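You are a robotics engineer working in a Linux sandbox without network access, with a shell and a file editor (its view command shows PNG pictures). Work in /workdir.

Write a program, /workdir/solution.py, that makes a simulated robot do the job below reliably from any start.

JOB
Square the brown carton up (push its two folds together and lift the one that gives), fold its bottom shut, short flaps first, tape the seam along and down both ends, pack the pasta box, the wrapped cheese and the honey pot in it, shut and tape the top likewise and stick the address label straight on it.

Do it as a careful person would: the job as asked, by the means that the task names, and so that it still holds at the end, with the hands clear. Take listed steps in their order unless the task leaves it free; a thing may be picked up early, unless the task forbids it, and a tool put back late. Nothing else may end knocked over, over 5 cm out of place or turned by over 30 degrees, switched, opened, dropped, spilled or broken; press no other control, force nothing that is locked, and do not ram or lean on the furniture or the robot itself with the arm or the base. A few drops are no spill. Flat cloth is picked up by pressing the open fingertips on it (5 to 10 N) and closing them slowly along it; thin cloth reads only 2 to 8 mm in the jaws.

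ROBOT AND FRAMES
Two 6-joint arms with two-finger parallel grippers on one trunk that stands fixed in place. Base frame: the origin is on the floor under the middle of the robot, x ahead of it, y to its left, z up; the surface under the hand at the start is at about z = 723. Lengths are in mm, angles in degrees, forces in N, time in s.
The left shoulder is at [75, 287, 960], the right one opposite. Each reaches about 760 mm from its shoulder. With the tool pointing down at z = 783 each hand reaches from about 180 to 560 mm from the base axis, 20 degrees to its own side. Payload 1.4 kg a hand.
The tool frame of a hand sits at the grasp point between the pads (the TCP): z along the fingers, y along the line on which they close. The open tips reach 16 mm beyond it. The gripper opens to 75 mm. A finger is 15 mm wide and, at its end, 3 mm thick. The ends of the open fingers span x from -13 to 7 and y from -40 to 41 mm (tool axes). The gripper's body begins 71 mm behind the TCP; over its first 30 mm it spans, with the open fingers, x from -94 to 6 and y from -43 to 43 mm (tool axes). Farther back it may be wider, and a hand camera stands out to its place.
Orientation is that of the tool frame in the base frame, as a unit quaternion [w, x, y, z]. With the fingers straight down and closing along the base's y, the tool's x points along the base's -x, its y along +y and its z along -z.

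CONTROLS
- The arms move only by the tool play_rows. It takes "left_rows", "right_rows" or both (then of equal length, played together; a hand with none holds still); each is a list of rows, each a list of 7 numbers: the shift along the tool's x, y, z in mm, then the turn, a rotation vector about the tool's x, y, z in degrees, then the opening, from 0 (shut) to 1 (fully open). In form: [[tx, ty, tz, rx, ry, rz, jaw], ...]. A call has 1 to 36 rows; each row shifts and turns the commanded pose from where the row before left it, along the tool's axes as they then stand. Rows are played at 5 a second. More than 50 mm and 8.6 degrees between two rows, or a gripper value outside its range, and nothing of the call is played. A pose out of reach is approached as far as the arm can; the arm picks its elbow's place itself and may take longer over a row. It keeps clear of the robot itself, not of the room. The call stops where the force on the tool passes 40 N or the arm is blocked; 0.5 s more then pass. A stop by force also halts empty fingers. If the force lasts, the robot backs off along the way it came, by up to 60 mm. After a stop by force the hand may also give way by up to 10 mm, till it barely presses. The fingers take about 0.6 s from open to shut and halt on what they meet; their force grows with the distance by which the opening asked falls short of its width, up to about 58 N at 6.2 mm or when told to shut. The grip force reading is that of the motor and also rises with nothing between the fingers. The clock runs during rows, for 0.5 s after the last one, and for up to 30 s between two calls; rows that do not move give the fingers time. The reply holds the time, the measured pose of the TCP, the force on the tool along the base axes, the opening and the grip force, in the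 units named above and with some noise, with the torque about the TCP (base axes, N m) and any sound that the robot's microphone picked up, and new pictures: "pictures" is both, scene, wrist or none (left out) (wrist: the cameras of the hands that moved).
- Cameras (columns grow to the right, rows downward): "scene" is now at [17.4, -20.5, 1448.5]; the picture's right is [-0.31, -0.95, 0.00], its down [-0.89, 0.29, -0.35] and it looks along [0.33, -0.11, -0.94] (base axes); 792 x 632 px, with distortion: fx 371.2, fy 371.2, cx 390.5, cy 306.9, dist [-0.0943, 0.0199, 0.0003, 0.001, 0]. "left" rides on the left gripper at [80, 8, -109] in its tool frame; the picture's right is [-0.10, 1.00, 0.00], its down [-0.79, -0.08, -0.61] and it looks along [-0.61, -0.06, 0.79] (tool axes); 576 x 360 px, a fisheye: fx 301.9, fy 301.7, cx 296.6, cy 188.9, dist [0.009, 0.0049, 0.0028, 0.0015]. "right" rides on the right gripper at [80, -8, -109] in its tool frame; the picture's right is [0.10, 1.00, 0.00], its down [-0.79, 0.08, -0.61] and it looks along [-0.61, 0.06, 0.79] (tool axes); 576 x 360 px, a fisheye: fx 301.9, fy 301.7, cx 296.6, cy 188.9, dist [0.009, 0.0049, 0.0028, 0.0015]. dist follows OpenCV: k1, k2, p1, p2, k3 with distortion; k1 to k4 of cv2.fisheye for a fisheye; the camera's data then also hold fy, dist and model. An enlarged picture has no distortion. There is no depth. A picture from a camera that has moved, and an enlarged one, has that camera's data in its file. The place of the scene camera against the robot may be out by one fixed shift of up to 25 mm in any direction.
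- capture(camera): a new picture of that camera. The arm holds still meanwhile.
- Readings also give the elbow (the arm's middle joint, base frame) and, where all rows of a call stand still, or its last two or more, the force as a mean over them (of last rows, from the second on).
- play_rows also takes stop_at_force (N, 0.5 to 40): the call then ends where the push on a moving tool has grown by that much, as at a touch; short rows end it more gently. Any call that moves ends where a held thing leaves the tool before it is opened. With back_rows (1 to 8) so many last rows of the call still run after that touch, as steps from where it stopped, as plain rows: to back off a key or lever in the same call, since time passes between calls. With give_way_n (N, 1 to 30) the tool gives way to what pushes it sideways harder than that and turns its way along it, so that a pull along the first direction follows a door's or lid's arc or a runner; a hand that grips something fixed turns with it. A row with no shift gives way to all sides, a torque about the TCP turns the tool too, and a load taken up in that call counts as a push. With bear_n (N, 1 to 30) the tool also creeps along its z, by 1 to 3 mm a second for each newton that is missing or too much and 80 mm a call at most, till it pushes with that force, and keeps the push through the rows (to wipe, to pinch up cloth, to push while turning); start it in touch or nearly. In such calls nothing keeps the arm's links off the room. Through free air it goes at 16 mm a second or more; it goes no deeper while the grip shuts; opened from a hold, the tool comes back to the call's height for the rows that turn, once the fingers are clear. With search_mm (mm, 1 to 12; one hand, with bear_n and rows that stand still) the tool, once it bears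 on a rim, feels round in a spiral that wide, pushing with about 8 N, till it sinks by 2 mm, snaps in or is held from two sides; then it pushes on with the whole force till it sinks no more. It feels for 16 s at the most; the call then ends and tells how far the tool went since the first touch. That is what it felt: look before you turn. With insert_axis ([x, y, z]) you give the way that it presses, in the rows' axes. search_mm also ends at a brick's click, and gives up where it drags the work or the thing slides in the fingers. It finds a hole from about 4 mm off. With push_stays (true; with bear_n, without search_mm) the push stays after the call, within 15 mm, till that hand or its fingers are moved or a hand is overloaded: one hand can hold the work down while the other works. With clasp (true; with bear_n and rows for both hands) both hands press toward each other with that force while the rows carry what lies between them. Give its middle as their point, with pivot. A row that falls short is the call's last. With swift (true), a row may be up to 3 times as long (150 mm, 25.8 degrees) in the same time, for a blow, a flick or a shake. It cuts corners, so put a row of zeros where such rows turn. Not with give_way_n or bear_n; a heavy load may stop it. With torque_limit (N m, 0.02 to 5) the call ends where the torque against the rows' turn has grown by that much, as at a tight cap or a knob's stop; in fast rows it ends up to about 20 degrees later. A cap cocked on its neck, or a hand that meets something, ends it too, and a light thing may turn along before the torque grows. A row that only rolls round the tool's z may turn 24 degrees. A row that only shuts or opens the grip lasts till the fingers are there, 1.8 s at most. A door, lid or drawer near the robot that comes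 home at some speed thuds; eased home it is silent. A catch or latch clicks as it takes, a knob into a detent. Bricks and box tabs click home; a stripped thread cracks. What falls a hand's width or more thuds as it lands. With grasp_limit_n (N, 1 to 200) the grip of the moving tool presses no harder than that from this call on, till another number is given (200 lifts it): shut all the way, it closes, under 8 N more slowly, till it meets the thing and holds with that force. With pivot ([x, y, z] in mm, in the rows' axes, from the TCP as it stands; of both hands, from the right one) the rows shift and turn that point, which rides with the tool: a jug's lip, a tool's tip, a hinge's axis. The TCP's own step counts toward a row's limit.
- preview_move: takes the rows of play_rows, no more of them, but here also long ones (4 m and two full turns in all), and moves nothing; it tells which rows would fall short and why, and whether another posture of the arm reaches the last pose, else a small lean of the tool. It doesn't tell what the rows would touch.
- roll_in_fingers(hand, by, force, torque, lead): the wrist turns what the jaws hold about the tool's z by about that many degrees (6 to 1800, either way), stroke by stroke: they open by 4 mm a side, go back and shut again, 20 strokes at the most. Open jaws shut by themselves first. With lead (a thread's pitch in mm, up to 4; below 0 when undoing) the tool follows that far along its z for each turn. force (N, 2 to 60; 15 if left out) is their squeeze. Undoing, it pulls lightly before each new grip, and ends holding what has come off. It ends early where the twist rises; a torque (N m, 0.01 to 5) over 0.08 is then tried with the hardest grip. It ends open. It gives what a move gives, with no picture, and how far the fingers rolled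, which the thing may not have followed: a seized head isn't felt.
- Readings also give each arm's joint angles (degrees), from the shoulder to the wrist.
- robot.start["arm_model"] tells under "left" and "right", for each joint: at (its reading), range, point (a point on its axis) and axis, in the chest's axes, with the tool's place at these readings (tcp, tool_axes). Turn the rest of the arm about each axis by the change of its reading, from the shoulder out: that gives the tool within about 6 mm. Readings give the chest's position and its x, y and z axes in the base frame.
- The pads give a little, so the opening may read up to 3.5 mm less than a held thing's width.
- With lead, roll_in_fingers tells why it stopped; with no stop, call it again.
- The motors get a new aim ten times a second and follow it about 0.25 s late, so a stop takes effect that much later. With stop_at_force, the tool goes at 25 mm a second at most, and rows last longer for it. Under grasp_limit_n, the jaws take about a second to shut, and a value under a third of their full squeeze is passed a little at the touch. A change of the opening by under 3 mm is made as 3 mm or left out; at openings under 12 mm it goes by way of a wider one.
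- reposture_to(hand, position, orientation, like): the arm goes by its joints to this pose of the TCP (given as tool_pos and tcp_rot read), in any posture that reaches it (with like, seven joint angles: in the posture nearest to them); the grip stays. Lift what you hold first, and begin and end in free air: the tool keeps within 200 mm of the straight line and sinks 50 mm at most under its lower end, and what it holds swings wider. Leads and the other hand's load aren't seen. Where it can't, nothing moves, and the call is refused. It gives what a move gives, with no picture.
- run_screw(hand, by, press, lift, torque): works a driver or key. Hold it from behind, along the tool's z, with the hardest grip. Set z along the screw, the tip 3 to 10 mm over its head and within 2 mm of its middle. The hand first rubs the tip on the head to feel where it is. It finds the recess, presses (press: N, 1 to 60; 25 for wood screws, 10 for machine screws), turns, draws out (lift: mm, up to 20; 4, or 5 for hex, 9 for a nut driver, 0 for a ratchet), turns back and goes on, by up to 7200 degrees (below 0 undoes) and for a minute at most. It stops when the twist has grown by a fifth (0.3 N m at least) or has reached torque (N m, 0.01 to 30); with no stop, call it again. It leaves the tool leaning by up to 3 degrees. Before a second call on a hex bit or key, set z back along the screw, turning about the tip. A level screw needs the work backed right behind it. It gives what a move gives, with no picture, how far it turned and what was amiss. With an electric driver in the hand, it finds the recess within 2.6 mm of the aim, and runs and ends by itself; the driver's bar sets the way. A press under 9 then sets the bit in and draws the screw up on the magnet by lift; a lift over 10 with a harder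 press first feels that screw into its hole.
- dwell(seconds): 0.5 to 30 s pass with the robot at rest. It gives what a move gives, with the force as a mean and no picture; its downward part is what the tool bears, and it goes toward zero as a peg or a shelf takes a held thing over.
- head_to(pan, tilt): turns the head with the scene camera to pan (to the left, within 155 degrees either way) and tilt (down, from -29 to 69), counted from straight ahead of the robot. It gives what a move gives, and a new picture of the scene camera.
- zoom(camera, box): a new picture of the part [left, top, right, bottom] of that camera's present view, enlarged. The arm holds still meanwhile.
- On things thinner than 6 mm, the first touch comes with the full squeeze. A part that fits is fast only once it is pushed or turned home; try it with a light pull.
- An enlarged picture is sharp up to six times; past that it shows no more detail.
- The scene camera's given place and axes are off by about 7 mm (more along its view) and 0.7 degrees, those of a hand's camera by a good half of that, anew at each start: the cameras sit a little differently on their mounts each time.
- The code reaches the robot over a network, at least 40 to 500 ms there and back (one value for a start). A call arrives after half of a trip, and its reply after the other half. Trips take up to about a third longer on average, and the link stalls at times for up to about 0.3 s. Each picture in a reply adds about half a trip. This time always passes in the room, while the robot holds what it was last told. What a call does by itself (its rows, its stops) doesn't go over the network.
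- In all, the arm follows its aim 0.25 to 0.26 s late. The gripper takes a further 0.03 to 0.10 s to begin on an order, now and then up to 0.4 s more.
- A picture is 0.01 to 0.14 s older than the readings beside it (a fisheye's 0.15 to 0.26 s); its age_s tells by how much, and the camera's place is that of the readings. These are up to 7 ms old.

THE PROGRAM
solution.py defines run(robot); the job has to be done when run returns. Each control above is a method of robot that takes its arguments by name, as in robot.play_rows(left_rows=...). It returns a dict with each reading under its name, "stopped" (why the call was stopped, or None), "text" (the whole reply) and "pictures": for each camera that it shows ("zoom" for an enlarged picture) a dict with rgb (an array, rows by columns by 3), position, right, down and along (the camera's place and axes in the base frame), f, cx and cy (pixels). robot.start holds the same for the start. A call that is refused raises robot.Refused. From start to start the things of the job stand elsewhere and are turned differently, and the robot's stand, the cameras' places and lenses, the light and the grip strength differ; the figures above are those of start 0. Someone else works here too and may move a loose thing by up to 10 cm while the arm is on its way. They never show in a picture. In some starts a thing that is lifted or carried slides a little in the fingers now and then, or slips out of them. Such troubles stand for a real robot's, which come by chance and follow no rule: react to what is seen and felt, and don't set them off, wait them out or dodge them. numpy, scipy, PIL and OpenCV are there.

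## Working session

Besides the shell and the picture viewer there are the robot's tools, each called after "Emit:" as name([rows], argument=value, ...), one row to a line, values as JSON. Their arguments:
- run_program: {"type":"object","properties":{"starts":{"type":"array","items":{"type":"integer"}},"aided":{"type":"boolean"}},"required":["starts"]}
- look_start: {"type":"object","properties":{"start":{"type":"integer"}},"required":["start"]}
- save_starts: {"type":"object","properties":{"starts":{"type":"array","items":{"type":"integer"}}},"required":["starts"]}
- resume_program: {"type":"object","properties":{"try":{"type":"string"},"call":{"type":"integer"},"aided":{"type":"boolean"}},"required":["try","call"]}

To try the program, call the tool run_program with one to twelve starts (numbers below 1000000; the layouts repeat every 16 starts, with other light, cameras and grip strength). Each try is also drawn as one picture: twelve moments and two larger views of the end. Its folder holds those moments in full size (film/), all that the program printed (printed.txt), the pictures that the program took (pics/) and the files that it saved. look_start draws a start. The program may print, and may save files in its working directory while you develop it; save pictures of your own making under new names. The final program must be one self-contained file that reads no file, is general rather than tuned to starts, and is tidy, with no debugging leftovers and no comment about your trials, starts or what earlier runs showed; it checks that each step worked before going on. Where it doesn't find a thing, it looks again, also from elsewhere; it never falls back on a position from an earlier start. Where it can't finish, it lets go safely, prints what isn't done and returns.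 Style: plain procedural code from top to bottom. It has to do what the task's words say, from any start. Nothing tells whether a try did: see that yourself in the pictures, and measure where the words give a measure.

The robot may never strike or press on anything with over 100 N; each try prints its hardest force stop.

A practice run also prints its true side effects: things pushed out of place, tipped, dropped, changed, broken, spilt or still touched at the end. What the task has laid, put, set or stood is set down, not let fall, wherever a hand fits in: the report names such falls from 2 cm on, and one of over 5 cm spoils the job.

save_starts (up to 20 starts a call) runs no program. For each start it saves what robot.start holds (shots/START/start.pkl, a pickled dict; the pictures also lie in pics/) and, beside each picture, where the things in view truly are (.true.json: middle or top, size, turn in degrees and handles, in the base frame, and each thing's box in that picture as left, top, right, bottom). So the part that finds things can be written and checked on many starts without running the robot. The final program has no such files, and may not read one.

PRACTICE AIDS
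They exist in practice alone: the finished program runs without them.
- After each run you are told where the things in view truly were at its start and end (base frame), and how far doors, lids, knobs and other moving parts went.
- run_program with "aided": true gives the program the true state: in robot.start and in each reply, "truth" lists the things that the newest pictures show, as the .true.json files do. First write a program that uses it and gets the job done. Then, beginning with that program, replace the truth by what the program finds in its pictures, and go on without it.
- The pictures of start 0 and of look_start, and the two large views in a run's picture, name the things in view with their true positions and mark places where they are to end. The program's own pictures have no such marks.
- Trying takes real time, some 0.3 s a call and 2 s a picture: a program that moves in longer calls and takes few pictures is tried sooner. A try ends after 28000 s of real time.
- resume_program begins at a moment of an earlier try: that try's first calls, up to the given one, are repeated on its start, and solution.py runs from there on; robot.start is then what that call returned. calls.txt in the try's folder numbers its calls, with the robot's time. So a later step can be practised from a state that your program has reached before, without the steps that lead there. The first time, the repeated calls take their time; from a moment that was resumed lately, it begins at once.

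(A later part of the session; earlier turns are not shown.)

```bash
cd /workdir && cat src/f_look.py src/g_square.py
```

```text
# ---------------------------------------------------------------- finding things

# Where a thing is looked for first, from the middle of the mat, how far round there, and at which turns.
ZONES = {"pasta box": (vec(-30, 420, 0), vec(290, 240), np.arange(-90, 90, 6)),
         "wrapped cheese": (vec(-30, 420, 0), vec(290, 240), np.arange(-90, 90, 6)),
         "label": (vec(170, 330, 0), vec(200, 200), np.arange(-44, 45, 4)),
         "honey pot": (vec(-50, -440, 0), vec(220, 200), np.zeros(1)),
         "tape gun": (vec(-90, -320, 0), vec(150, 150), np.arange(-45, 46, 3))}


def turn_head(pan):
    if WORLD["pan"] != pan:
        WORLD["pan"], WORLD["view"] = pan, picture_from(call("head_to", pan=pan, tilt=58)["pictures"]["scene"])


def locate_again(picture, name, thing, reach):
    turns = thing["yaw"] + np.arange(-6, 7, 3) if len(ZONES[name][2]) > 1 else [0]
    return locate(picture, name, thing["place"], reach, turns, 3, behind=carton_solids())


def close_picture(name, thing):
    points = placed(name, thing["place"], thing["axes"])[0]
    middle = (points.min(0) + points.max(0)) / 2
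    return scene_picture(middle, norm(points - middle).max() + 60)


def find_thing(name):
    """Finds a thing with the scene camera. If in doubt, it looks farther round, with the head turned."""
    offset, reach, yaws = ZONES[name]
    middle, found = WORLD["mat"] + offset, []
    park()
    for pan, more in ((0, 0), (round(heading(middle) / 2), 100), (round(heading(middle)), 40)):
        turn_head(pan)
        rough = locate(scene_picture(middle, reach.max() + more + 110), name, middle, reach + more, yaws, 6)
        found.append(locate_again(close_picture(name, rough), name, rough, 9))
        if likeness(found[-1]) > 0.8:
            break
    turn_head(0)
    thing = max(found, key=lambda one: likeness(one) + 0.1 * (one is found[0]))
    #D seen_thing(name, thing, len(found))
    if likeness(thing) < 0.55:
        raise Trouble(f"the {name} is not to be seen")
    WORLD["things"][name] = thing
    return thing


def confirmed(hand, name):
    """Looks at a thing with the camera of the hand over it; gives nothing if it may have been moved meanwhile.

    That camera judges best where the thing lies to its right or left, so only this is taken over.
    If it fails twice at one place, the scene camera has found the thing there twice and is right.
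    """
    thing, picture = WORLD["things"][name], hand_picture(hand)
    now = locate(picture, name, thing["place"], 15, [thing["yaw"]], 3, behind=carton_solids())
    #D e = placed(name, now['place'], now['axes']); save(name, picture, e[0], e[2]); refresh(); seen_thing(name, now, 0); print('     shift', now['place'] - thing['place'])
    if likeness(now) > 0.48 and now["share"] > 0.4 and norm(now["place"] - thing["place"]) < 14:
        sideways = picture["axes"][:, 0] * (1, 1, 0)
        return {**thing, "place": thing["place"] + sideways * np.clip(sideways @ (now["place"] - thing["place"]), -7, 7)}
    doubted, WORLD["doubted"] = WORLD.get("doubted", 0), thing["place"]
    return thing if norm(thing["place"] - doubted) < 4 else None


def survey():
    for name in ZONES:
        find_thing(name)


def look_at_flat(near):
    """The flat carton, looked for close to where it lay and, if it is not there, farther round."""
    for reach, swing, step in ((12, 6, 4), (130, 45, 7)):
        flat = locate(scene_picture(near["place"], 270 + reach), "flat carton", near["place"], reach,
                      near["yaw"] + np.arange(-swing, swing + 1, 3), step, MAT_Z)
        #D print('  flat', flat['place'][:2], flat['yaw'], '%.2f %.2f' % (flat['share'], flat['colour']), flat['count'])
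        if flat["share"] > 0.55:
            return flat
    raise Trouble("the flat carton is not to be seen")


def flipped(carton, place, yaw):
    """The carton standing with its other end up."""
    return carton_at(place, turn(Z * yaw), carton["lower"], carton["upper"], -carton["shear"])


def all_poses(carton):
    """The carton on each of its faces, at headings all round."""
    place, ends = carton["middle"], sorted((carton["upper"], carton["lower"]), key=sum, reverse=True)
    standing = [carton_at(place, turn(Z * yaw), *order) for order in (ends, ends[::-1]) for yaw in range(-25, 111, 45)]
    return standing + [carton_at(place, turn(Z * yaw) @ axes, *ends) for axes in (ON_SIDE, ON_END) for yaw in range(-135, 181, 45)]


def credit(picture, carton):
    """How well a fitted carton suits the picture: its edges are met, and the mat does not show where its boards are."""
    points = np.array([middle + axes @ (half * (i, j, 0)) for middle, axes, half in boards(carton).values() for i in (-0.5, 0.5) for j in (-0.5, 0.5)])
    return carton["share"] * min(1, np.mean(redness(picture, points) > WORLD["least red"]) / 0.7)


def look_at_carton(guess=None, shear=2, flaps=5, or_else=(), anyhow=False):
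    """Parks the hands and finds the carton; shear and flaps tell how far the guess may be off in these.

    It may also be as in one of the guesses `or_else`, and with `anyhow` it may have tumbled into any pose.
    """
    def best(picture, guesses, reach, swing):
        found = [locate_carton(picture, one, reach, swing, shear, flaps) for one in guesses]
        return max(({**carton, "share": credit(picture, carton)} for carton in found), key=lambda carton: carton["share"])

    guess = WORLD["carton"] = guess or WORLD["carton"]
    park()
    picture = scene_picture(guess["middle"], 290)
    near, far = best(picture, [guess], 30, 10), best(picture, [guess, *or_else], 120, 25)
    carton = far if far["share"] > near["share"] + 0.04 else near
    if carton["share"] < 0.5:
        poses = all_poses(guess) if anyhow else [moved(guess, guess["middle"], turn(Z * yaw)) for yaw in (0, -45, 45)]
        rough = best(scene_picture(guess["middle"], 480), poses, 240, 25)
        picture = scene_picture(rough["middle"], 290)
        far = best(picture, [rough], 10, 5)
        carton = far if far["share"] > carton["share"] + 0.04 else carton
    #D seen_carton(picture, guess, carton, near, far, shear, flaps)
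    if carton["share"] < 0.38:
        raise Trouble("the carton is not as it should be")
    WORLD["carton"] = carton
    return carton


def look_at_top():
    """Finds the carton with its flaps folded; they may lie shut or stand ajar."""
    return look_at_carton({**WORLD["carton"], "upper": SHUT}, flaps=0, or_else=[{**WORLD["carton"], "upper": AJAR}])


def track_carton(guess):
    """Finds the carton close to a guess with the hands where they are; if they hide it, the guess stands."""
    now = locate_carton(scene_picture(guess["middle"], 290), guess, 20, 5, 0.3, 0)
    #D print('  track', '%.2f' % now['share'], now['count'], now['middle'] - guess['middle'], yaw_of(now) - yaw_of(guess), '|', now['middle'].round(), round(yaw_of(now)), true_carton())
    WORLD["carton"] = now if now["count"] > 60 and now["share"] > 0.4 else guess
    return WORLD["carton"]


def has_moved(carton):
    """Whether the carton has left its place since it was found; the hands stay where they are."""
    now = locate_carton(scene_picture(carton["middle"], 290), carton, 5, 0, 0.3, 2)
    #D print('  still', '%.2f' % now['share'], now['count'], now['middle'] - carton['middle'])
    return now["count"] > 50 and (now["share"] < 0.6 * carton["share"] or norm(now["middle"] - carton["middle"]) > 9)
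# ---------------------------------------------------------------- squaring the carton up

ANCHOR, HOOK = vec(7, 3, 16), vec(7, -JAW_SPAN / 2, 16)
# A stance is a hand's pitch, roll and spin.
STANCES = {"left": [vec(pitch, roll, spin) for spin in (0, -25, 25) for roll in (25, 15) for pitch in (10, 0, 20, 30, -10)],
           "right": [vec(pitch, 15, 0) for pitch in (10, 0, 20, 30)]}
CARRYING = {"yaw": -10, "left": vec(15, 22, 0), "right": vec(15, 15, 0)}


def hold_at(base, yaw, **more):
    """How the lying carton is held: the middle of the wall that it lies on, its heading, the hands' stances,
    and how far the right finger is above its usual height and down the wall from the fold."""
    return {**CARRYING, "base": base, "yaw": yaw, "up": 0, "deep": 0, **more}


def lying_tube(hold, angle):
    """The carton on its side, opened by an angle."""
    axes = turn(Z * hold["yaw"]) @ ON_SIDE
    return carton_at(hold["base"] - axes[:, 0] * WIDTH / 2 * cos(angle), axes, shear=angle - 90)


def anchor_way(hold, squeeze=0, out=0, up=0):
    """The shut left fingers at the carton's left fold, planted on the mat unless they are up."""
    left = turn(Z * hold["yaw"]) @ Y
    push = -squeeze * left if up else -0.8 * squeeze * left - (5 + 0.3 * squeeze) * Z
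    return way(hold["base"] + left * (126 + out) + Z * up, pointing("left", *hold["left"], hold["yaw"]), 0, ANCHOR, push)


def hook_way(hold, angle, squeeze=0, out=0, up=0):
    """The open right fingers astride the right fold, squeezing it toward the left one."""
    left = turn(Z * hold["yaw"]) @ Y
    tip = hold["base"] - 122 * left + 3.4 * Z + (160 - hold["deep"]) * (Z * sin(angle) - left * cos(angle))
    return way(tip - left * out + Z * (up + hold["up"]), pointing("right", *hold["right"], hold["yaw"]), JAW_SPAN, HOOK,
               squeeze * unit(hold["base"] + 122 * left - tip))


def flat_hold(flat, offset, **stances):
    return hold_at(flat["place"] + flat["axes"] @ vec(offset, 80, 0), flat["yaw"], **stances)


def raised(hold, angle):
    """The right hand pitches ahead as it goes up."""
    return {**hold, "right": hold["right"] + X * angle / 10}


def fold_stance(hand, flat, offset):
    """The best stance for a hand at its fold of the flat carton, and how well that suits it."""
    def ways(hold):
        if hand == "left":
            return [anchor_way(hold, 20, out=4), anchor_way(hold, up=45)]
        return [hook_way(hold, 2, 20, out=8, up=-4), hook_way(hold, 27), hook_way(raised(hold, 80), 80)]
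    return choose(STANCES[hand], lambda stance: ease(hand, ways(flat_hold(flat, offset, **{hand: stance})), surroundings()))


def shove_flat(flat, hand):
    """Pushes the flat carton by a flap's edge, away from what stands too close on a hand's side."""
    offset, _ = choose((-70, 70, -90, 90, -115, 115), lambda offset: fold_stance(hand, flat, offset)[1])
    hold = flat_hold(flat, offset, **{hand: fold_stance(hand, flat, offset)[0]})
    start = anchor_way(hold, out=3, up=3) if hand == "left" else hook_way(hold, 2, out=5, up=-5)
    inward = -SIDE[hand] * Y
    travel(hand, shifted(start, 60 * Z))
    move({hand: [shifted(start, 8 * Z)]}, mm=12)
    settle(hand)
    move({hand: [start, shifted(start, 50 * inward), shifted(start, 44 * inward + 10 * Z), shifted(start, 44 * inward + 90 * Z)]}, mm=9)
    park(hand)


def reach_folds():
    """Brings the fingers over the two folds of the flat carton."""
    for _ in range(6):
        flat = WORLD["flat"] = look_at_flat(WORLD["flat"])
        offset, _ = choose((-10, -25, 10, -40, 25, 40), lambda offset: min(fold_stance(hand, flat, offset)[1] for hand in SIDE), 6)
        plans = {hand: fold_stance(hand, flat, offset) for hand in SIDE}
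        tight = min(SIDE, key=lambda hand: plans[hand][1])
        #D print('  folds', offset, {h: (p[0], round(p[1])) for h, p in plans.items()})
        if plans[tight][1] < 3:
            park()
            shove_flat(flat, tight)
            continue
        hold = flat_hold(flat, offset, left=plans["left"][0], right=plans["right"][0])
        travel("left", anchor_way(hold, out=3, up=45), rest=0)
        travel("right", hook_way(hold, 2, out=8, up=40))
        if norm(look_at_flat(flat)["place"] - flat["place"]) < 5:
            return hold
    raise Trouble("the fingers find no room at the carton's folds")


def squeeze_folds(hold, angle, newtons, mm=8):
    """Pushes the folds together with the right one lifted to an angle; gives the span between the fingers."""
    move({"left": [anchor_way(hold, newtons)], "right": [hook_way(hold, angle, newtons)]}, mm=mm, rest=0.4)
    #D tell('sq', hold['up'], angle, newtons, off('left'), off('right'), norm(where("left", ANCHOR) - where("right", HOOK)), force('right'))
    return norm(where("left", ANCHOR) - where("right", HOOK))


def crack_open(hold):
    """Pushes the folds together and lifts the right one; tells whether the carton opens."""
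    move({"left": [anchor_way(hold, out=3, up=7)]}, mm=10, rest=0.6)
    settle("left")
    move({"left": [anchor_way(hold, out=2)] * 2, "right": [hook_way(hold, 2, out=8, up=up) for up in (10, 0)]}, mm=12, rest=0.6)
    settle("right", within=0.8)
    span = squeeze_folds(hold, 2, 7, 5)
    if span > 389 and span - squeeze_folds(hold, 2, 29) < 22:
        squeeze_folds(hold, 10, 29, 5)
        if 4 < span - squeeze_folds(hold, 27, 12) < 28:
            return True
        squeeze_folds(hold, 8, 5)
    move({"left": [anchor_way(hold, out=3, up=up) for up in (3, 45)], "right": [hook_way(hold, 2, out=8, up=up) for up in (15, 50)]}, mm=12)
    return False


def open_flat():
    """Opens the flat carton to near square between the hands; gives their hold.

    It opens best when pushed at its upper layer, so the right finger starts high and goes lower while it slips over.
    """
    for up in (-0.5, -2, -3.5, -5, -1.2, -2.7, -4.2, -6.5, 2, 0.5):
        hold = {**reach_folds(), "up": up}
        if crack_open(hold):
            steps = [(angle, np.interp(angle, (27, 80), (12, 9))) for angle in range(32, 81, 8)]
            WORLD["carton"] = lying_tube(hold, 60)
            move({"left": [anchor_way(hold, newtons) for _, newtons in steps],
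                  "right": [hook_way(raised(hold, angle), angle, newtons) for angle, newtons in steps]}, mm=10, rest=0.4)
            #D tell('open', off('left'), off('right'), force('right'))
            return raised(hold, 80)
    raise Trouble("the carton does not open")


def tube_station():
    """Where the carton has room to be leant over and stood up."""
    def room(hold):
        points = carton_edges(lying_tube(hold, 140), [(side, end) for side in range(4) for end in (-1, 1)])[0]
        return gap_to_solids(np.column_stack([points, np.zeros(len(points))]), surroundings())
    return choose([hold_at(vec(x, y, MAT_Z), CARRYING["yaw"]) for y in range(0, -101, -20) for x in (465, 450)], room, 12)[0]


def carry_tube(hold):
    """Slides the carton, squeezed between the hands, to its station; gives the hold as the fingers find it there."""
    station = {**tube_station(), "up": hold["up"], "deep": hold["deep"]}
    steps = [{key: hold[key] + (station[key] - hold[key]) * t for key in hold} for t in np.linspace(0, 1, 5)]
    move({"left": [anchor_way(step, 9, up=10) for step in steps], "right": [hook_way(step, 80, 9) for step in steps]}, mm=9, deg=3, rest=0.6)
    anchor, hook = where("left", ANCHOR), where("right", HOOK)
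    yaw = heading(anchor - hook) - 90
    #D tell('carried', station['base'], off('left'), off('right'), force('right'), yaw, norm((anchor - hook)[:2]))
    return {**station, "yaw": yaw, "base": vec(*anchor[:2], MAT_Z) - turn(Z * yaw) @ Y * 124}


def lean_tube(hold, angle):
    """Leans the carton's walls past upright for a while, so that they spring back to square."""
    left = turn(Z * hold["yaw"]) @ Y

    def pressed(now):
        return {**hook_way(hold, now), "push": 12 * (left * cos(now) - Z * sin(now)) + 5 * (left * sin(now) + Z * cos(now))}

    move({"left": [anchor_way(hold, out=12, up=14)], "right": [pressed(82)]}, mm=8)
    move({"left": [aim("left", -110 * aim("left")["axes"][:, 2])]})
    WORLD["carton"] = lying_tube(hold, 85)
    park("left")
    #D tell('alone', off('right'), force('right'))
    move({"right": [pressed(now) for now in np.linspace(82, angle, 7)]}, mm=10)
    wait(14)
    #D tell('leant', angle, off('right'), force('right'))
    move({"right": [hook_way(hold, now, up=5) for now in np.linspace(angle, 85, 7)]}, mm=12)
    move({"right": [aim("right", 60 * Z)]})
    return look_at_carton(lying_tube(hold, 90), shear=8, flaps=3)


def take_tube(tube):
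    """Takes the open carton between the hands again."""
    hold, angle = hold_at(vec(*wall(tube, RIGHT)[0][:2], MAT_Z), yaw_of(tube), deep=15), 90 + tube["shear"]
    travel("left", anchor_way(hold, out=14, up=45), rest=0)
    travel("right", hook_way(hold, angle, out=14, up=50))
    move({"left": [anchor_way(hold, out=14, up=10), anchor_way(hold, 9, up=10)],
          "right": [hook_way(hold, angle, out=14, up=3), hook_way(hold, min(angle, 80), 9)]}, mm=9)
    return hold


def square_up():
    hold, angle = take_tube(look_at_carton(shear=25)) if WORLD["carton"] else open_flat(), 132
    tube = lean_tube(carry_tube(hold), angle)
    for _ in range(3):
        if tube["shear"] > -4:
            return
        angle = min(angle - 1.2 * tube["shear"], 152)
        tube = lean_tube(carry_tube(take_tube(tube)), angle)
    if tube["shear"] < -8:
        raise Trouble("the carton does not stay square")
```

```bash
cd /workdir && cat src/e_carton.py; cut -c1-220 runs/102_start13/log.txt | tail -40
```

```text
# ---------------------------------------------------------------- the carton

LENGTH, WIDTH, HEIGHT, FLAP, BOARD, TAPE = 244.0, 164.0, 102.0, 80.5, 4.0, 48.0
FAR, NEAR, LEFT, RIGHT = range(4)
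SHUT, AJAR = vec(92, 92, 90, 90), vec(92, 92, 52, 52)
ON_SIDE, ON_END = np.column_stack([Y, Z, X]), np.column_stack([-Z, Y, X])


def carton_at(place, axes, upper=(0, 0, 0, 0), lower=(0, 0, 0, 0), shear=0.0):
    """A carton that rests on the mat. Its own x runs along the seam and its z along the tube.

    Flaps are listed as far, near (the short ones), left and right; 0 is upright and 90 shut.
    """
    carton = {"middle": vec(*place[:2], 0), "axes": axes, "shear": shear, "upper": vec(*upper), "lower": vec(*lower)}
    lowest = min(middle[2] - np.abs(own[2]) @ half for middle, own, half in boards(carton).values())
    carton["middle"][2] = MAT_Z - lowest
    return carton


def yaw_of(carton):
    """The heading of the seam; of a lying carton, that of the tube."""
    return heading(carton["axes"][:, 2 if is_lying(carton) else 0])


def is_lying(carton):
    return carton["axes"][2, 2] < 0.7


def is_shut(carton):
    return carton["upper"].min() > 85


def wall(carton, side):
    """A wall's middle, its inward normal, its direction and its half length."""
    along, across, _ = carton["axes"].T
    slant = sin(carton["shear"]) * along + cos(carton["shear"]) * across
    s = 1 if side in (FAR, LEFT) else -1
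    if side in (FAR, NEAR):
        normal = cos(carton["shear"]) * along - sin(carton["shear"]) * across
        return carton["middle"] + s * LENGTH / 2 * along, -s * normal, slant, WIDTH / 2
    return carton["middle"] + s * WIDTH / 2 * slant, -s * across, along, LENGTH / 2


def hinge(carton, side, end=1):
    """The middle of a flap's crease; end is 1 for the upper flaps and -1 for the lower."""
    return wall(carton, side)[0] + end * carton["axes"][:, 2] * (HEIGHT / 2 - (4 if side in (FAR, NEAR) else 0))


def boards(carton):
    """The walls and flaps as solids, under (side, 0) and (side, end)."""
    solids, up = {}, carton["axes"][:, 2]
    for side in range(4):
        middle, inward, along, half = wall(carton, side)
        solids[side, 0] = middle, np.column_stack([up, along, inward]), vec(HEIGHT / 2 - (4 if side in (FAR, NEAR) else 0), half, BOARD / 2)
        for end, angle in ((1, carton["upper"][side]), (-1, carton["lower"][side])):
            out, face = end * up * cos(angle) + inward * sin(angle), inward * cos(angle) - end * up * sin(angle)
            solids[side, end] = (hinge(carton, side, end) + out * FLAP / 2, np.column_stack([out, along, face]),
                                 vec(FLAP / 2, half - 5, BOARD / 2))
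    return solids


# Edge points in a board's own axes, as parts of its half sizes, with the axis that each edge runs along.
FLAP_RIM = [(x, y, 0) for x in np.linspace(-0.7, 0.85, 7) for y in (-1, 1)]
FLAP_EDGES = {count: np.array(FLAP_RIM + [(1, y, 1) for y in np.linspace(-0.93, 0.93, count)]) for count in (15, 22)}
CREASE_EDGES = {count: np.array([(-1, y, 1) for y in np.linspace(-0.93, 0.93, count)]) for count in (15, 22)}
CORNER_EDGES = np.array([(x, y * 1.008, 0) for x in np.linspace(-0.85, 0.85, 9) for y in (-1, 1)])


def board_edges(solid, marks):
    middle, axes, half = solid
    return middle + (marks[:, :2] * half[:2]) @ axes[:, :2].T, axes.T[marks[:, 2].astype(int)]


def shut_edges(carton, end):
    """The outline of a shut top or bottom, and the edges of the tape on the top as far as it is laid."""
    a, b, z = (LENGTH + BOARD) / 2, (WIDTH + BOARD) / 2, end * HEIGHT / 2
    edges = [((-a, s * b, z), (a, s * b, z)) for s in (-1, 1)] + [((s * a, -b, z - 3 * end), (s * a, b, z - 3 * end)) for s in (-1, 1)]
    if end == 1:
        edges += [((7 - a, s * 28, z + 2), (7 - a, s * 78, z + 2)) for s in (-1, 1)]
        edges += [((WORLD["laid"], s * TAPE / 2, z + 2.5), (a, s * TAPE / 2, z + 2.5)) for s in (-1, 1) if WORLD["laid"] < a]
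    axes = np.column_stack([carton["axes"][:, 0], wall(carton, FAR)[2], carton["axes"][:, 2]])
    points, tangents = lines(edges, 10)
    return carton["middle"] + points @ axes.T, tangents @ axes.T


def carton_edges(carton, bent):
    """Edge points, tangents and solids of the carton. Only the creases listed as bent show as edges."""
    solids, shut = boards(carton), [end for end in (-1, 1) if ("shut", end) in bent]
    edges = [shut_edges(carton, end) for end in shut]
    for (side, end), solid in solids.items():
        count = 15 if side in (FAR, NEAR) else 22
        if end and end not in shut:
            edges += [board_edges(solid, FLAP_EDGES[count])] + [board_edges(solid, CREASE_EDGES[count])] * ((side, end) in bent)
        if not end and side in (LEFT, RIGHT):
            edges.append(board_edges(solid, CORNER_EDGES))
    return np.vstack([e[0] for e in edges]), np.vstack([e[1] for e in edges]), list(solids.values())


def bent_creases(carton):
    ends = {1: carton["upper"], -1: carton["lower"]}
    return ([(side, end) for end in ends for side in range(4) if abs(ends[end][side]) > 25]
            + [("shut", end) for end in ends if ends[end].min() > 85])


def varied(carton, x, y, yaw=0, shear=0, upper=0):
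    return carton_at(vec(x, y), turn(Z * yaw) @ carton["axes"], carton["upper"] + upper, carton["lower"], carton["shear"] + shear)


def moved(carton, place, axes):
    """The carton at another place, turned by the given axes."""
    return carton_at(place, axes @ carton["axes"], carton["upper"], carton["lower"], carton["shear"])


def best_flap_angle(picture, maps, carton, side, usual, leeway):
    """The angle at which an upper flap's edges are seen best."""
    marks, scores = FLAP_EDGES[15 if side in (FAR, NEAR) else 22], {}
    for angle in np.arange(usual - 2.5 * leeway, usual + 2.5 * leeway, 2.0):
        upper = carton["upper"].copy()
        upper[side] = angle
        solids = boards({**carton, "upper": upper})
        points, tangents = board_edges(solids[side, 1], marks)
        seen = in_view(picture, points, solids.values())
        clear = pixel_values(picture, maps, direction_of(normals_in(picture, points, tangents)[1]), points)
        scores[angle] = (clear[seen] - 0.3).sum() - 0.7 * ((angle - usual) / leeway) ** 2
    return max(scores, key=scores.get)


def locate_carton(picture, guess, reach=30, swing=10, shear=0.3, flaps=4):
    """Fits the carton to a picture, from a guess; the other arguments tell how far that may be off."""
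    flaps, bent, found = np.broadcast_to(flaps, 4) + 0.1, bent_creases(guess), []
    maps = edge_maps(picture, 2)
    yaws = np.arange(-(swing // 2.5), swing // 2.5 + 1) * 2.5
    for spot in search(picture, lambda *v: carton_edges(varied(guess, *v), bent), guess["middle"], reach, yaws, max(5, reach / 24), count=2):
        values = vec(*spot, 0, 0, 0, 0, 0)
        for spread in (vec(5, 5, 2, shear, *np.minimum(flaps, 8)), vec(2, 2, 1, min(shear, 2), *np.minimum(flaps, 3))):
            result = fit(picture, lambda v: carton_edges(varied(guess, *v[:4], v[4:]), bent), values, spread, 60)
            values = result["values"]
            carton = varied(guess, *values[:4], values[4:])
            for side in np.flatnonzero((flaps > 5) & (spread[0] > 2)):
                carton["upper"][side] = best_flap_angle(picture, maps, carton, side, guess["upper"][side], flaps[side])
                values[4 + side] = carton["upper"][side] - guess["upper"][side]
        found.append({**carton, "share": result["share"], "count": result["count"]})
    return max(found, key=lambda carton: carton["share"])


  grasp pasta box 266.7 0 -16 0.6
  saw pasta b 0 [480. 285.] 87 err [ 7. -1.] -0 0.80 0.36 111
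     shift [ 0.1 -0.1  0. ]
  grip #338 22.8 [26. -0.  9.] 10.6 | [407.  28. 776.] yaw 16 wall 90 B 98 99 91 91 T 0 0 -28 -28
  saw pasta b 1 [529. 330.] 83 err [ 9. -1.] -1 0.75 0.73 111
  grasp pasta box -96.9 18 -8 -10.4
  saw pasta b 0 [529. 329.] 83 err [ 9. -2.] -1 0.71 0.29 77
     shift [-0.1 -1.4  0. ]
  TEXT 349 stopped in row 7 (left hand): the force on the tool passed its limit at 43 N (the readings are from after the stop); the commanded pose is now the measured one
RETRY pack 349 stopped in row 7 (left hand): the force on the tool passed its limit at 43 N (the readings are from after the 
  fail #350 | [407.  28. 776.] yaw 16 wall 90 B 98 99 91 91 T 0 0 -28 -28
Trouble while pack: stopped in row 7 (left hand): the force on the tool passed its limit at 43 N (the readings are from after the stop); the commanded pose is now the measured one.
  carton #356 [411.  28. 776.] yaw 15 sh 0 [ -1.  -1. -27. -30.] 0.78 0.78 c1.00 | [407.  28. 776.] yaw 16 wall 90 B 98 99 91 91 T 0 0 -28 -28
  saw pasta b 1 [529. 330.] 83 err [ 9. -1.] -1 0.75 0.72 111
  grasp pasta box -96.9 18 -8 -10.4
  saw pasta b 0 [528. 329.] 83 err [ 8. -2.] -1 0.71 0.29 76
     shift [-0.2 -1.7  0. ]
  TEXT 367 stopped in row 7 (left hand): the force on the tool passed its limit at 42 N (the readings are from after the stop); the commanded pose is now the measured one
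RETRY pack 367 stopped in row 7 (left hand): the force on the tool passed its limit at 42 N (the readings are from after the 
  fail #368 | [407.  28. 776.] yaw 16 wall 90 B 98 99 91 91 T 0 0 -28 -28
Trouble while pack: stopped in row 7 (left hand): the force on the tool passed its limit at 42 N (the readings are from after the stop); the commanded pose is now the measured one.
  carton #374 [411.  28. 776.] yaw 15 sh 0 [ -1.  -1. -27. -30.] 0.79 0.79 c1.00 | [407.  28. 776.] yaw 16 wall 90 B 98 99 91 91 T 0 0 -28 -28
  saw pasta b 1 [529. 330.] 83 err [ 9. -1.] -1 0.75 0.72 111
  grasp pasta box -96.9 18 -8 -10.4
  saw pasta b 0 [529. 329.] 83 err [ 9. -2.] -1 0.70 0.30 75
     shift [-0.  -1.2  0. ]
  TEXT 383 stopped in row 7 (left hand): the force on the tool passed its limit at 46 N (the readings are from after the stop); the commanded pose is now the measured one
RETRY pack 383 stopped in row 7 (left hand): the force on the tool passed its limit at 46 N (the readings are from after the 
  fail #384 | [407.  28. 776.] yaw 16 wall 90 B 98 99 91 91 T 0 0 -28 -28
Trouble while pack: stopped in row 7 (left hand): the force on the tool passed its limit at 46 N (the readings are from after the stop); the commanded pose is now the measured one.
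  carton #390 [411.  28. 776.] yaw 15 sh 0 [ -1.  -1. -27. -30.] 0.79 0.79 c1.00 | [407.  28. 776.] yaw 16 wall 90 B 98 99 91 91 T 0 0 -28 -28
  saw pasta b 1 [529. 330.] 83 err [ 9. -1.] -1 0.75 0.73 111
  grasp pasta box -96.8 18 -8 -10.4
  saw pasta b 0 [529. 329.] 83 err [ 9. -2.] -1 0.74 0.28 77
     shift [ 0.  -1.7  0. ]
  TEXT 399 stopped in row 7 (left hand): the force on the tool passed its limit at 46 N (the readings are from after the stop); the commanded pose is now the measured one
RETRY pack 399 stopped in row 7 (left hand): the force on the tool passed its limit at 46 N (the readings are from after the 
  fail #400 | [407.  28. 776.] yaw 16 wall 90 B 98 99 91 91 T 0 0 -28 -28
Trouble while pack: stopped in row 7 (left hand): the force on the tool passed its limit at 46 N (the readings are from after the stop); the commanded pose is now the measured one.
FAILED pack 405
```

```bash
cd /workdir && cat dev/new.py dev/mock.py | cut -c1-220; cat dev/ed.py; ls dev | tr '\n' ' '
```

```text
"offline: loads the new sources"
import glob,json,pickle,sys,time,os
for _f in sorted(glob.glob('/workdir/src/[a-y]_*.py')): exec(compile(open(_f).read(),_f,'exec'))
np.set_printoptions(precision=1,suppress=True,linewidth=220)
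def raw(f):
    c=json.load(open(f[:-4]+'.json')); c['rgb']=cv2.imread(f)[:,:,::-1].copy(); return c
def blank():
    for h in SIDE: ARM[h].update(errors=np.zeros(17),trim=np.zeros(6),load=None)
    WORLD['scene']=(np.eye(3),np.zeros(3))
def set_reading(**poses):
    r=LINK['reading']=LINK['reading'] or {}
    for h,(p,R,g) in poses.items():
        x,y,z,w=Rotation.from_matrix(R).as_quat(); r.update({h+'_tool_pos':list(p),h+'_tcp_rot':[w,x,y,z],h+'_finger_gap':g})
def parked(): set_reading(**{h:(vec(330,520*s,1010),pointing(h,10,yaw=35*s),75) for h,s in SIDE.items()})
def rgb_of(pic): return (255*(np.clip(np.exp(pic['light'])-12,0,255)/255)**0.7).astype(np.uint8)
def overlay(pic,pts,solids=(),size=400,pad=30,mark=True):
    seen=in_view(pic,pts,solids); uv=project(pic,pts); ok=uv[seen] if seen.sum()>3 else uv; lo,hi=ok.min(0)-pad,ok.max(0)+pad; c=(lo+hi)/2; s=size/(hi-lo).max()
    im=cv2.warpAffine(rgb_of(pic),np.array([[s,0,size/2-s*c[0]],[0,s,size/2-s*c[1]]]),(size,size),flags=cv2.INTER_AREA)
    for u,v in (uv[seen]-c)*s+size/2:
        if mark: cv2.circle(im,(int(u*8),int(v*8)),8,(255,255,0),-1,cv2.LINE_AA,3)
    return im
def sheet(ims,cols=4,labels=None):
    for i,l in enumerate(labels or []): cv2.putText(ims[i],str(l),(3,13),0,0.45,(0,255,255))
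    ims=list(ims)+[ims[0]*0]*(-len(ims)%cols)
    cv2.imwrite('/workdir/pics/m.png',np.vstack([np.hstack(ims[i:i+cols]) for i in range(0,len(ims),cols)])[:,:,::-1])
MATS={0:(360,-115),1:(410,-65),2:(510,35),3:(510,85),4:(410,-65),5:(410,-15),6:(410,-15),7:(410,-15),8:(510,35),9:(510,85),10:(460,-15),11:(410,85),12:(510,-15),13:(460,-15),14:(410,-15),15:(410,35)}
def layout(st): return pickle.load(open(f'/workdir/runs/06{4+st//8}_start{st}/D.pkl','rb'))['truth']
def true_flat(TR):
    g=lambda k:vec(*TR[k]['pivot']); yaw=heading(g('back top flap')+g('back bottom flap')-g('left top flap')-g('left bottom flap'))+90; v=turn(Z*yaw)@Y
    C=((g('back top flap')+g('back bottom flap'))/2+vec(*TR['back wall']['centre']))/2+v*80; D=((g('left top flap')+g('left bottom flap'))/2+vec(*TR['left wall']['centre']))/2-v*120
    return vec(*((C+D)/2)[:2],MAT_Z),yaw
blank()
NAMES={'pasta box':'pasta box','wrapped cheese':'wrapped cheese','honey pot':'honey pot','tape gun':'red tape gun','label':'address label'}
def true_things(TR):
    o={}
    for n,t in NAMES.items():
        e=TR[t]; P=vec(*(e['handles'][0] if 'gun' in n else e['centre'])[:2],720); yaw=e['yaw']+(90 if n=='label' else 0); A=turn(Z*yaw)
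        o[n]=dict(place=P,axes=A,yaw=yaw,solids=placed(n,P,A)[2],share=0.8,colour=0.8,count=99)
    return o
"dry run: no physics; reports the least ease / room of each step"
exec(open('/workdir/dev/new.py').read())
if 'v' in sys.argv:
    _choose=choose
    def choose(c,w,enough=7):
        r=_choose(c,w,enough); print('    ',sys._getframe(1).f_code.co_name,str(r[0]).replace('np.float64',''),round(r[1])); return r
WORST={}; STEP=['']
def ideal(h,w):
    set_reading(**{h:(*chain(h,joints_at(h,w))[:2],max(w['jaw'],3))})
def note(k,v,info):
    if v<WORST.get((STEP[0],k),(99,))[0]: WORST[STEP[0],k]=(v,info)
def play(paths,rest=0,**o):
    who=sys._getframe(2).f_code.co_name if sys._getframe(1).f_code.co_name=='move' else sys._getframe(1).f_code.co_name
    n=len(next(iter(paths.values())))
    for k in list(range(0,n,2))+[n-1]:
        for h,p in paths.items(): ideal(h,p[k]); ARM[h]['aim']=p[k]
        B={h:body_balls(h,read_joints(h),read_gap(h)) for h in SIDE}
        note('arms',gap_to_balls(*B.values()),who)
        for h,p in paths.items():
            note('spare',spare(h,led_joints(h,p[k])),who+h[0]+(' %s %s'%(p[k]['place'].round(),led_joints(h,p[k]).round()) if 'd' in sys.argv else '')); S=surroundings(but=WORLD.get('busy')); g=gap_to_solids(B[h],S); not
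def call(name,**k): return {'text':'','stopped':None}
def has_moved(c): return False
def look_at_carton(guess=None,**k):
    WORLD['carton']=dict(guess or WORLD['carton'],share=.6); park(); c=WORLD['carton']; P=carton_edges(c,[])[0]
    note('box',gap_to_solids(np.column_stack([P,0*P[:,0]]),surroundings()),''); return c
def find_thing(name): park(); return WORLD['things'][name]
def setup(st):
    TR=layout(st); C,yaw=true_flat(TR); WORLD.update(mat=vec(*MATS[st],723),things=true_things(TR),carton=None,flat=dict(place=C,yaw=yaw,axes=turn(Z*yaw))); WORLD.pop('busy',0)
    for h in SIDE:
        ARM[h].update(errors=USUAL_ERRORS,load=None,aim=way(vec(330,520*SIDE[h],1000),pointing(h,10,yaw=35*SIDE[h]),75)); ideal(h,ARM[h]['aim'])
def dry(st,prep,steps):
    setup(st); WORST.clear(); prep(); o=[]
    for s in steps:
        STEP[0]=s.__name__
        try: s()
        except Trouble as e: o.append('FAIL %s %s'%(s.__name__,e)); break
    lim={'spare':4,'room':8,'arms':12,'box':5}
    print(st,*o,*['%s:%s %.0f %s;'%(k[0][:9],k[1],v,i) for k,(v,i) in WORST.items() if v<lim[k[1]]])
def sub(p,a,b):
    p='/workdir/src/'+p if not p.startswith('/') else p; s=open(p).read(); assert s.count(a)>=1,(p,a[:60]); open(p,'w').write(s.replace(a,b))
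def between(p,a,b,new):
    p='/workdir/src/'+p if not p.startswith('/') else p; s=open(p).read(); i=s.index(a); j=s.index(b,i) if b else len(s); open(p,'w').write(s[:i]+new+s[j:])
b.py cal.pkl cl.py ed.py fitk.py fold.py gunlib.py hubs.pkl k1.py kin.py lib.py lint.py m.py mat.pkl mk.py mock.py n1.py n10.py n11.py n12.py n13.py n14.py n15.py n16.py n17.py n18.py n19.py n2.py n20.py n21.py n22.py n3.py n30.py n31.py n32.py n33.py n4.py n40.py n41.py n42.py n43.py n44.py n45.py n46.py n47.py n5.py n6.py n7.py n8.py n9.py new.py off.py pk.py prof.pkl s1.py s10.py s11.py s12.py s13.py s14.py s15.py s16.py s17.py s18.py s19.py s2.py s20.py s21.py s22.py s23.py s24.py s25.py s26.py s3.py s4.py s5.py s6.py s7.py s8.py s9.py scenes.pkl su.py sum.py t1.py t10.py t11.py t12.py t13.py t14.py t15.py t16.py t17.py t18.py t19.py t2.py t20.py t21.py t22.py t23.py t24.py t25.py t26.py t27.py t28.py t28b.py t29.py t3.py t30.py t31.py t32.py t33.py t34.py t35.py t36.py t37.py t38.py t39.py t4.py t40.py t41.py t42.py t43.py t44.py t45.py t5.py t6.py t7.py t8.py t9.py v1.py v2.py v3.py v4.py vis.py x1.py x2.py x3.py x4.py x5.py z_dev.py 
```

```bash
cd /workdir && cat src/c_seeing.py | sed -n 150,302p; grep -n "def drawn_back" -A6 src/*.py
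```

```text
    pixels = (pixels * inside[..., None]).astype(int)
    return np.where(inside, layers[layer, pixels[..., 1], pixels[..., 0]], np.nan)


def mean_seen(values, unseen):
    return np.nan_to_num(values, nan=unseen).mean(-1)


def colour_contrast(picture, colour, inside, outside):
    """How far, from 0 to 1, the points inside have more of a colour than those outside."""
    layer = (picture["light"] @ colour)[None]
    more = pixel_values(picture, layer, 0, inside) - pixel_values(picture, layer, 0, outside)
    return mean_seen(np.clip(more, -0.5, 1), 0)


def redness(picture, points):
    return pixel_values(picture, (picture["light"] @ (X - Y))[None], 0, points)


def search(picture, model, middle, reach, yaws, step, paint=None, count=4):
    """The places and turns, within `reach` of the middle, at which a model suits the picture best.

    model(x, y, yaw) gives edges as for fit, and paint(x, y, yaw) what colour_contrast takes.
    """
    xs, ys = (np.arange(-(r // step), r // step + 1) * step for r in np.broadcast_to(reach, 2))
    shifts = np.array([(x, y, 0) for x in xs for y in ys], float)[:, None]
    maps = edge_maps(picture, int(step * picture["focal"][0] / norm(vec(*middle[:2], MAT_Z) - picture["eye"])) + 1)
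    scores = []
    for yaw in yaws:
        points, tangents, solids = model(*middle[:2], yaw)
        seen = in_view({**picture, "robot": picture["robot"][:0], "centre": picture["centre"] + 5e3,
                        "size": picture["size"] + 1e4}, points, solids)
        points, tangents = points[seen], tangents[seen]
        direction = direction_of(normals_in(picture, points, tangents)[1])
        scores.append(mean_seen(pixel_values(picture, maps, direction, points + shifts), 0.1))
        if paint:
            colour, inside, outside = paint(*middle[:2], yaw)
            scores[-1] += 0.4 * colour_contrast(picture, colour, inside + shifts, outside + shifts)
    scores, spots = np.array(scores), []
    for _ in range(count):
        k, i = np.unravel_index(scores.argmax(), scores.shape)
        spots.append(vec(*(middle[:2] + shifts[i, 0, :2]), yaws[k]))
        scores[np.ix_(np.abs(np.array(yaws) - yaws[k]) < 12, norm(shifts[:, 0] - shifts[i, 0]) < 3.5 * step)] = -9
    return spots


# ---------------------------------------------------------------- shapes

def lines(ends, spacing=9):
    """Points and tangents spread along lines."""
    points, tangents = [], []
    for a, b in np.array(ends, float):
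        count = max(1, round(norm(b - a) / spacing))
        points += [a + (b - a) * (k + 0.5) / count for k in range(count)]
        tangents += [unit(b - a)] * count
    return np.array(points), np.array(tangents)


def rectangle(a, b, z, x=0):
    corners = [(x - a, -b, z), (x + a, -b, z), (x + a, b, z), (x - a, b, z)]
    return list(zip(corners, corners[1:] + corners[:1]))


def circle(x, y, z, radius, count=24):
    corners = [(x + radius * cos(a), y + radius * sin(a), z) for a in np.arange(count) * 360 / count]
    return list(zip(corners, corners[1:] + corners[:1]))


def post(x, y, low, high, radius):
    """Solids that together come close to an upright cylinder."""
    return [(vec(x, y, (low + high) / 2), turn(Z * a), vec(0.96 * radius, 0.28 * radius, (high - low) / 2)) for a in range(0, 180, 30)]


def cuboid(a, b, height):
    return rectangle(a, b, 0) + rectangle(a, b, height) + [((x, y, 0), (x, y, height)) for x in (-a, a) for y in (-b, b)]


def shape(edges, solids, colour, inside, outside, spacing=9):
    return {"edges": lines(edges, spacing), "solids": solids, "colour": vec(*colour),
            "inside": np.array(inside, float), "outside": np.array(outside, float)}


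def ring(a, b, z, x=0, y=0):
    """Twelve points round a rectangle."""
    return [(x + a * i, y + b * j, z) for i in (-1, -0.33, 0.33, 1) for j in (-1, -0.33, 0.33, 1) if max(abs(i), abs(j)) == 1]


def flat_carton_edges():
    edges = [((-50, -202, 10), (50, -202, 10)), ((-50, 202, 5), (50, 202, 5))]
    for s in (-1, 1):
        edges += [((s * 133.3, -197, 13), (s * 133.3, 37, 13)), ((s * 129.3, 44, 12), (s * 129.3, 198, 7.5)),
                  ((s * 53, -198, 13), (s * 130, -198, 13)), ((s * 50, 199, 7), (s * 126, 199, 7)),
                  ((s * 55, 37, 13), (s * 130, 37, 13)), ((s * 52, 43, 12), (s * 126, 43, 12))]
    return edges


ROLL, ROLLER, ROLLER_RADIUS = vec(129, 27, 29), vec(235, -34, 29), 12.0
SHAPES = {
    "mat": shape(rectangle(175, 225, 0), [], (-4, 4, 0), ring(165, 215, 0), ring(185, 235, 0), 10),
    "flat carton": shape(flat_carton_edges(), [block((-137, -208, -2), (137, 208, 5))], (4, -4, 0),
                         ring(120, 190, 12), ring(145, 215, 0), 10),
    "pasta box": shape(cuboid(55, 26, 60), [block((-55, -26, 0), (55, 26, 60))], (-1.3, 0, 1.3),
                       ring(44, 17, 60), ring(85, 65, 30), 6),
    "wrapped cheese": shape(rectangle(33, 18, 40) + rectangle(48.5, 23.5, 38.5), [block((-47, -22, 0), (47, 22, 38))],
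                            (1.7, -1.7, 0), ring(24, 13, 40), ring(42, 21.5, 40), 6),
    "honey pot": shape(circle(0, 0, 63, 25) + circle(0, 0, 53, 25) + circle(0, 0, 2, 25), post(0, 0, 0, 63, 25),
                       (1, 1, -2), ring(13, 13, 63)[::2] + ring(13, 13, 25)[::2], ring(55, 55, 30), 6),
    "tape gun": shape(circle(*ROLL[:2], 56, 37.5) + circle(*ROLL[:2], 56, 54) + circle(*ROLL[:2], 59, 14.5, 10)
                      + circle(*ROLLER[:2], 56, ROLLER_RADIUS, 10)
                      + [((-58, y, z), (60, y, z)) for y, z in ((-10, 43), (9.3, 15))],
                      [block((-61, -9, 16), (65, 9, 42)), block((200, -44, 3), (246, -5, 54))] + post(*ROLL[:2], 0, 55, 54),
                      (2.5, -2.5, 0), ring(19, 19, 55, *ROLL[:2])[::2] + ring(50, 4, 44)[::2],
                      ring(50, 50, 55, *ROLL[:2])[::2] + ring(70, 45, 29)[::2]),
    "label": shape(rectangle(57, 38, 75) + rectangle(59, 60, 74, 26)[:3],
                   [block((-33, -60, 0), (85, 60, 73)), block((-57, -38, 72), (-30, 38, 74))], (0.4, 0.4, 0.4), ring(36, 34, 75, 17), ring(45, 50, 75, 27), 7),
    "stuck label": shape(rectangle(57, 38, 0), [], (0, 0, 1.8), ring(52, 34, 0), ring(66, 43, 0), 6),
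}


def placed(name, place, axes):
    """The edge points, tangents and solids of a thing at a pose."""
    points, tangents = SHAPES[name]["edges"]
    solids = [(place + axes @ middle, axes @ own, half) for middle, own, half in SHAPES[name]["solids"]]
    return place + points @ axes.T, tangents @ axes.T, solids


def painted(name, place, axes):
    return SHAPES[name]["colour"], *(place + SHAPES[name][part] @ axes.T for part in ("inside", "outside"))


def likeness(thing):
    return thing["share"] * min(1, thing["count"] / 30) + 0.5 * thing["colour"]


def locate(picture, name, middle, reach, yaws, step=5, floor=TABLE_Z, behind=()):
    """Looks for a thing that stands near the middle; gives its place, its turn and how well it fits."""
    def pose(x, y, yaw):
        return vec(x, y, floor), turn(Z * yaw)

    def model(*values):
        points, tangents, solids = placed(name, *pose(*values))
        return points, tangents, solids + list(behind)

    found = []
    for spot in search(picture, lambda *v: placed(name, *pose(*v)), middle, reach, yaws, step, lambda *v: painted(name, *pose(*v))):
        result = fit(picture, lambda v: model(*v), spot, vec(step, step, 4 if len(yaws) > 1 else 0.5), 40)
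        place, axes = pose(*result["values"])
        found.append({"place": place, "axes": axes, "yaw": result["values"][2], "solids": placed(name, place, axes)[2],
                      "share": result["share"], "count": result["count"],
                      "colour": float(colour_contrast(picture, *painted(name, place, axes)))})
    return max(found, key=likeness)


src/h_turn.py:20:def drawn_back(point, distance, up=0, **changes):
src/h_turn.py-21-    return shifted(point, Z * up - point["axes"][:, 2] * distance, **changes)
src/h_turn.py-22-
src/h_turn.py-23-
src/h_turn.py-24-def camera_room(hand, carton, point):
src/h_turn.py-25-    """How far the hand's camera stays from the carton."""
src/h_turn.py-26-    camera = carried(hand_balls(hand, 0)[:3], point["place"] - point["axes"] @ point["at"], point["axes"])
```

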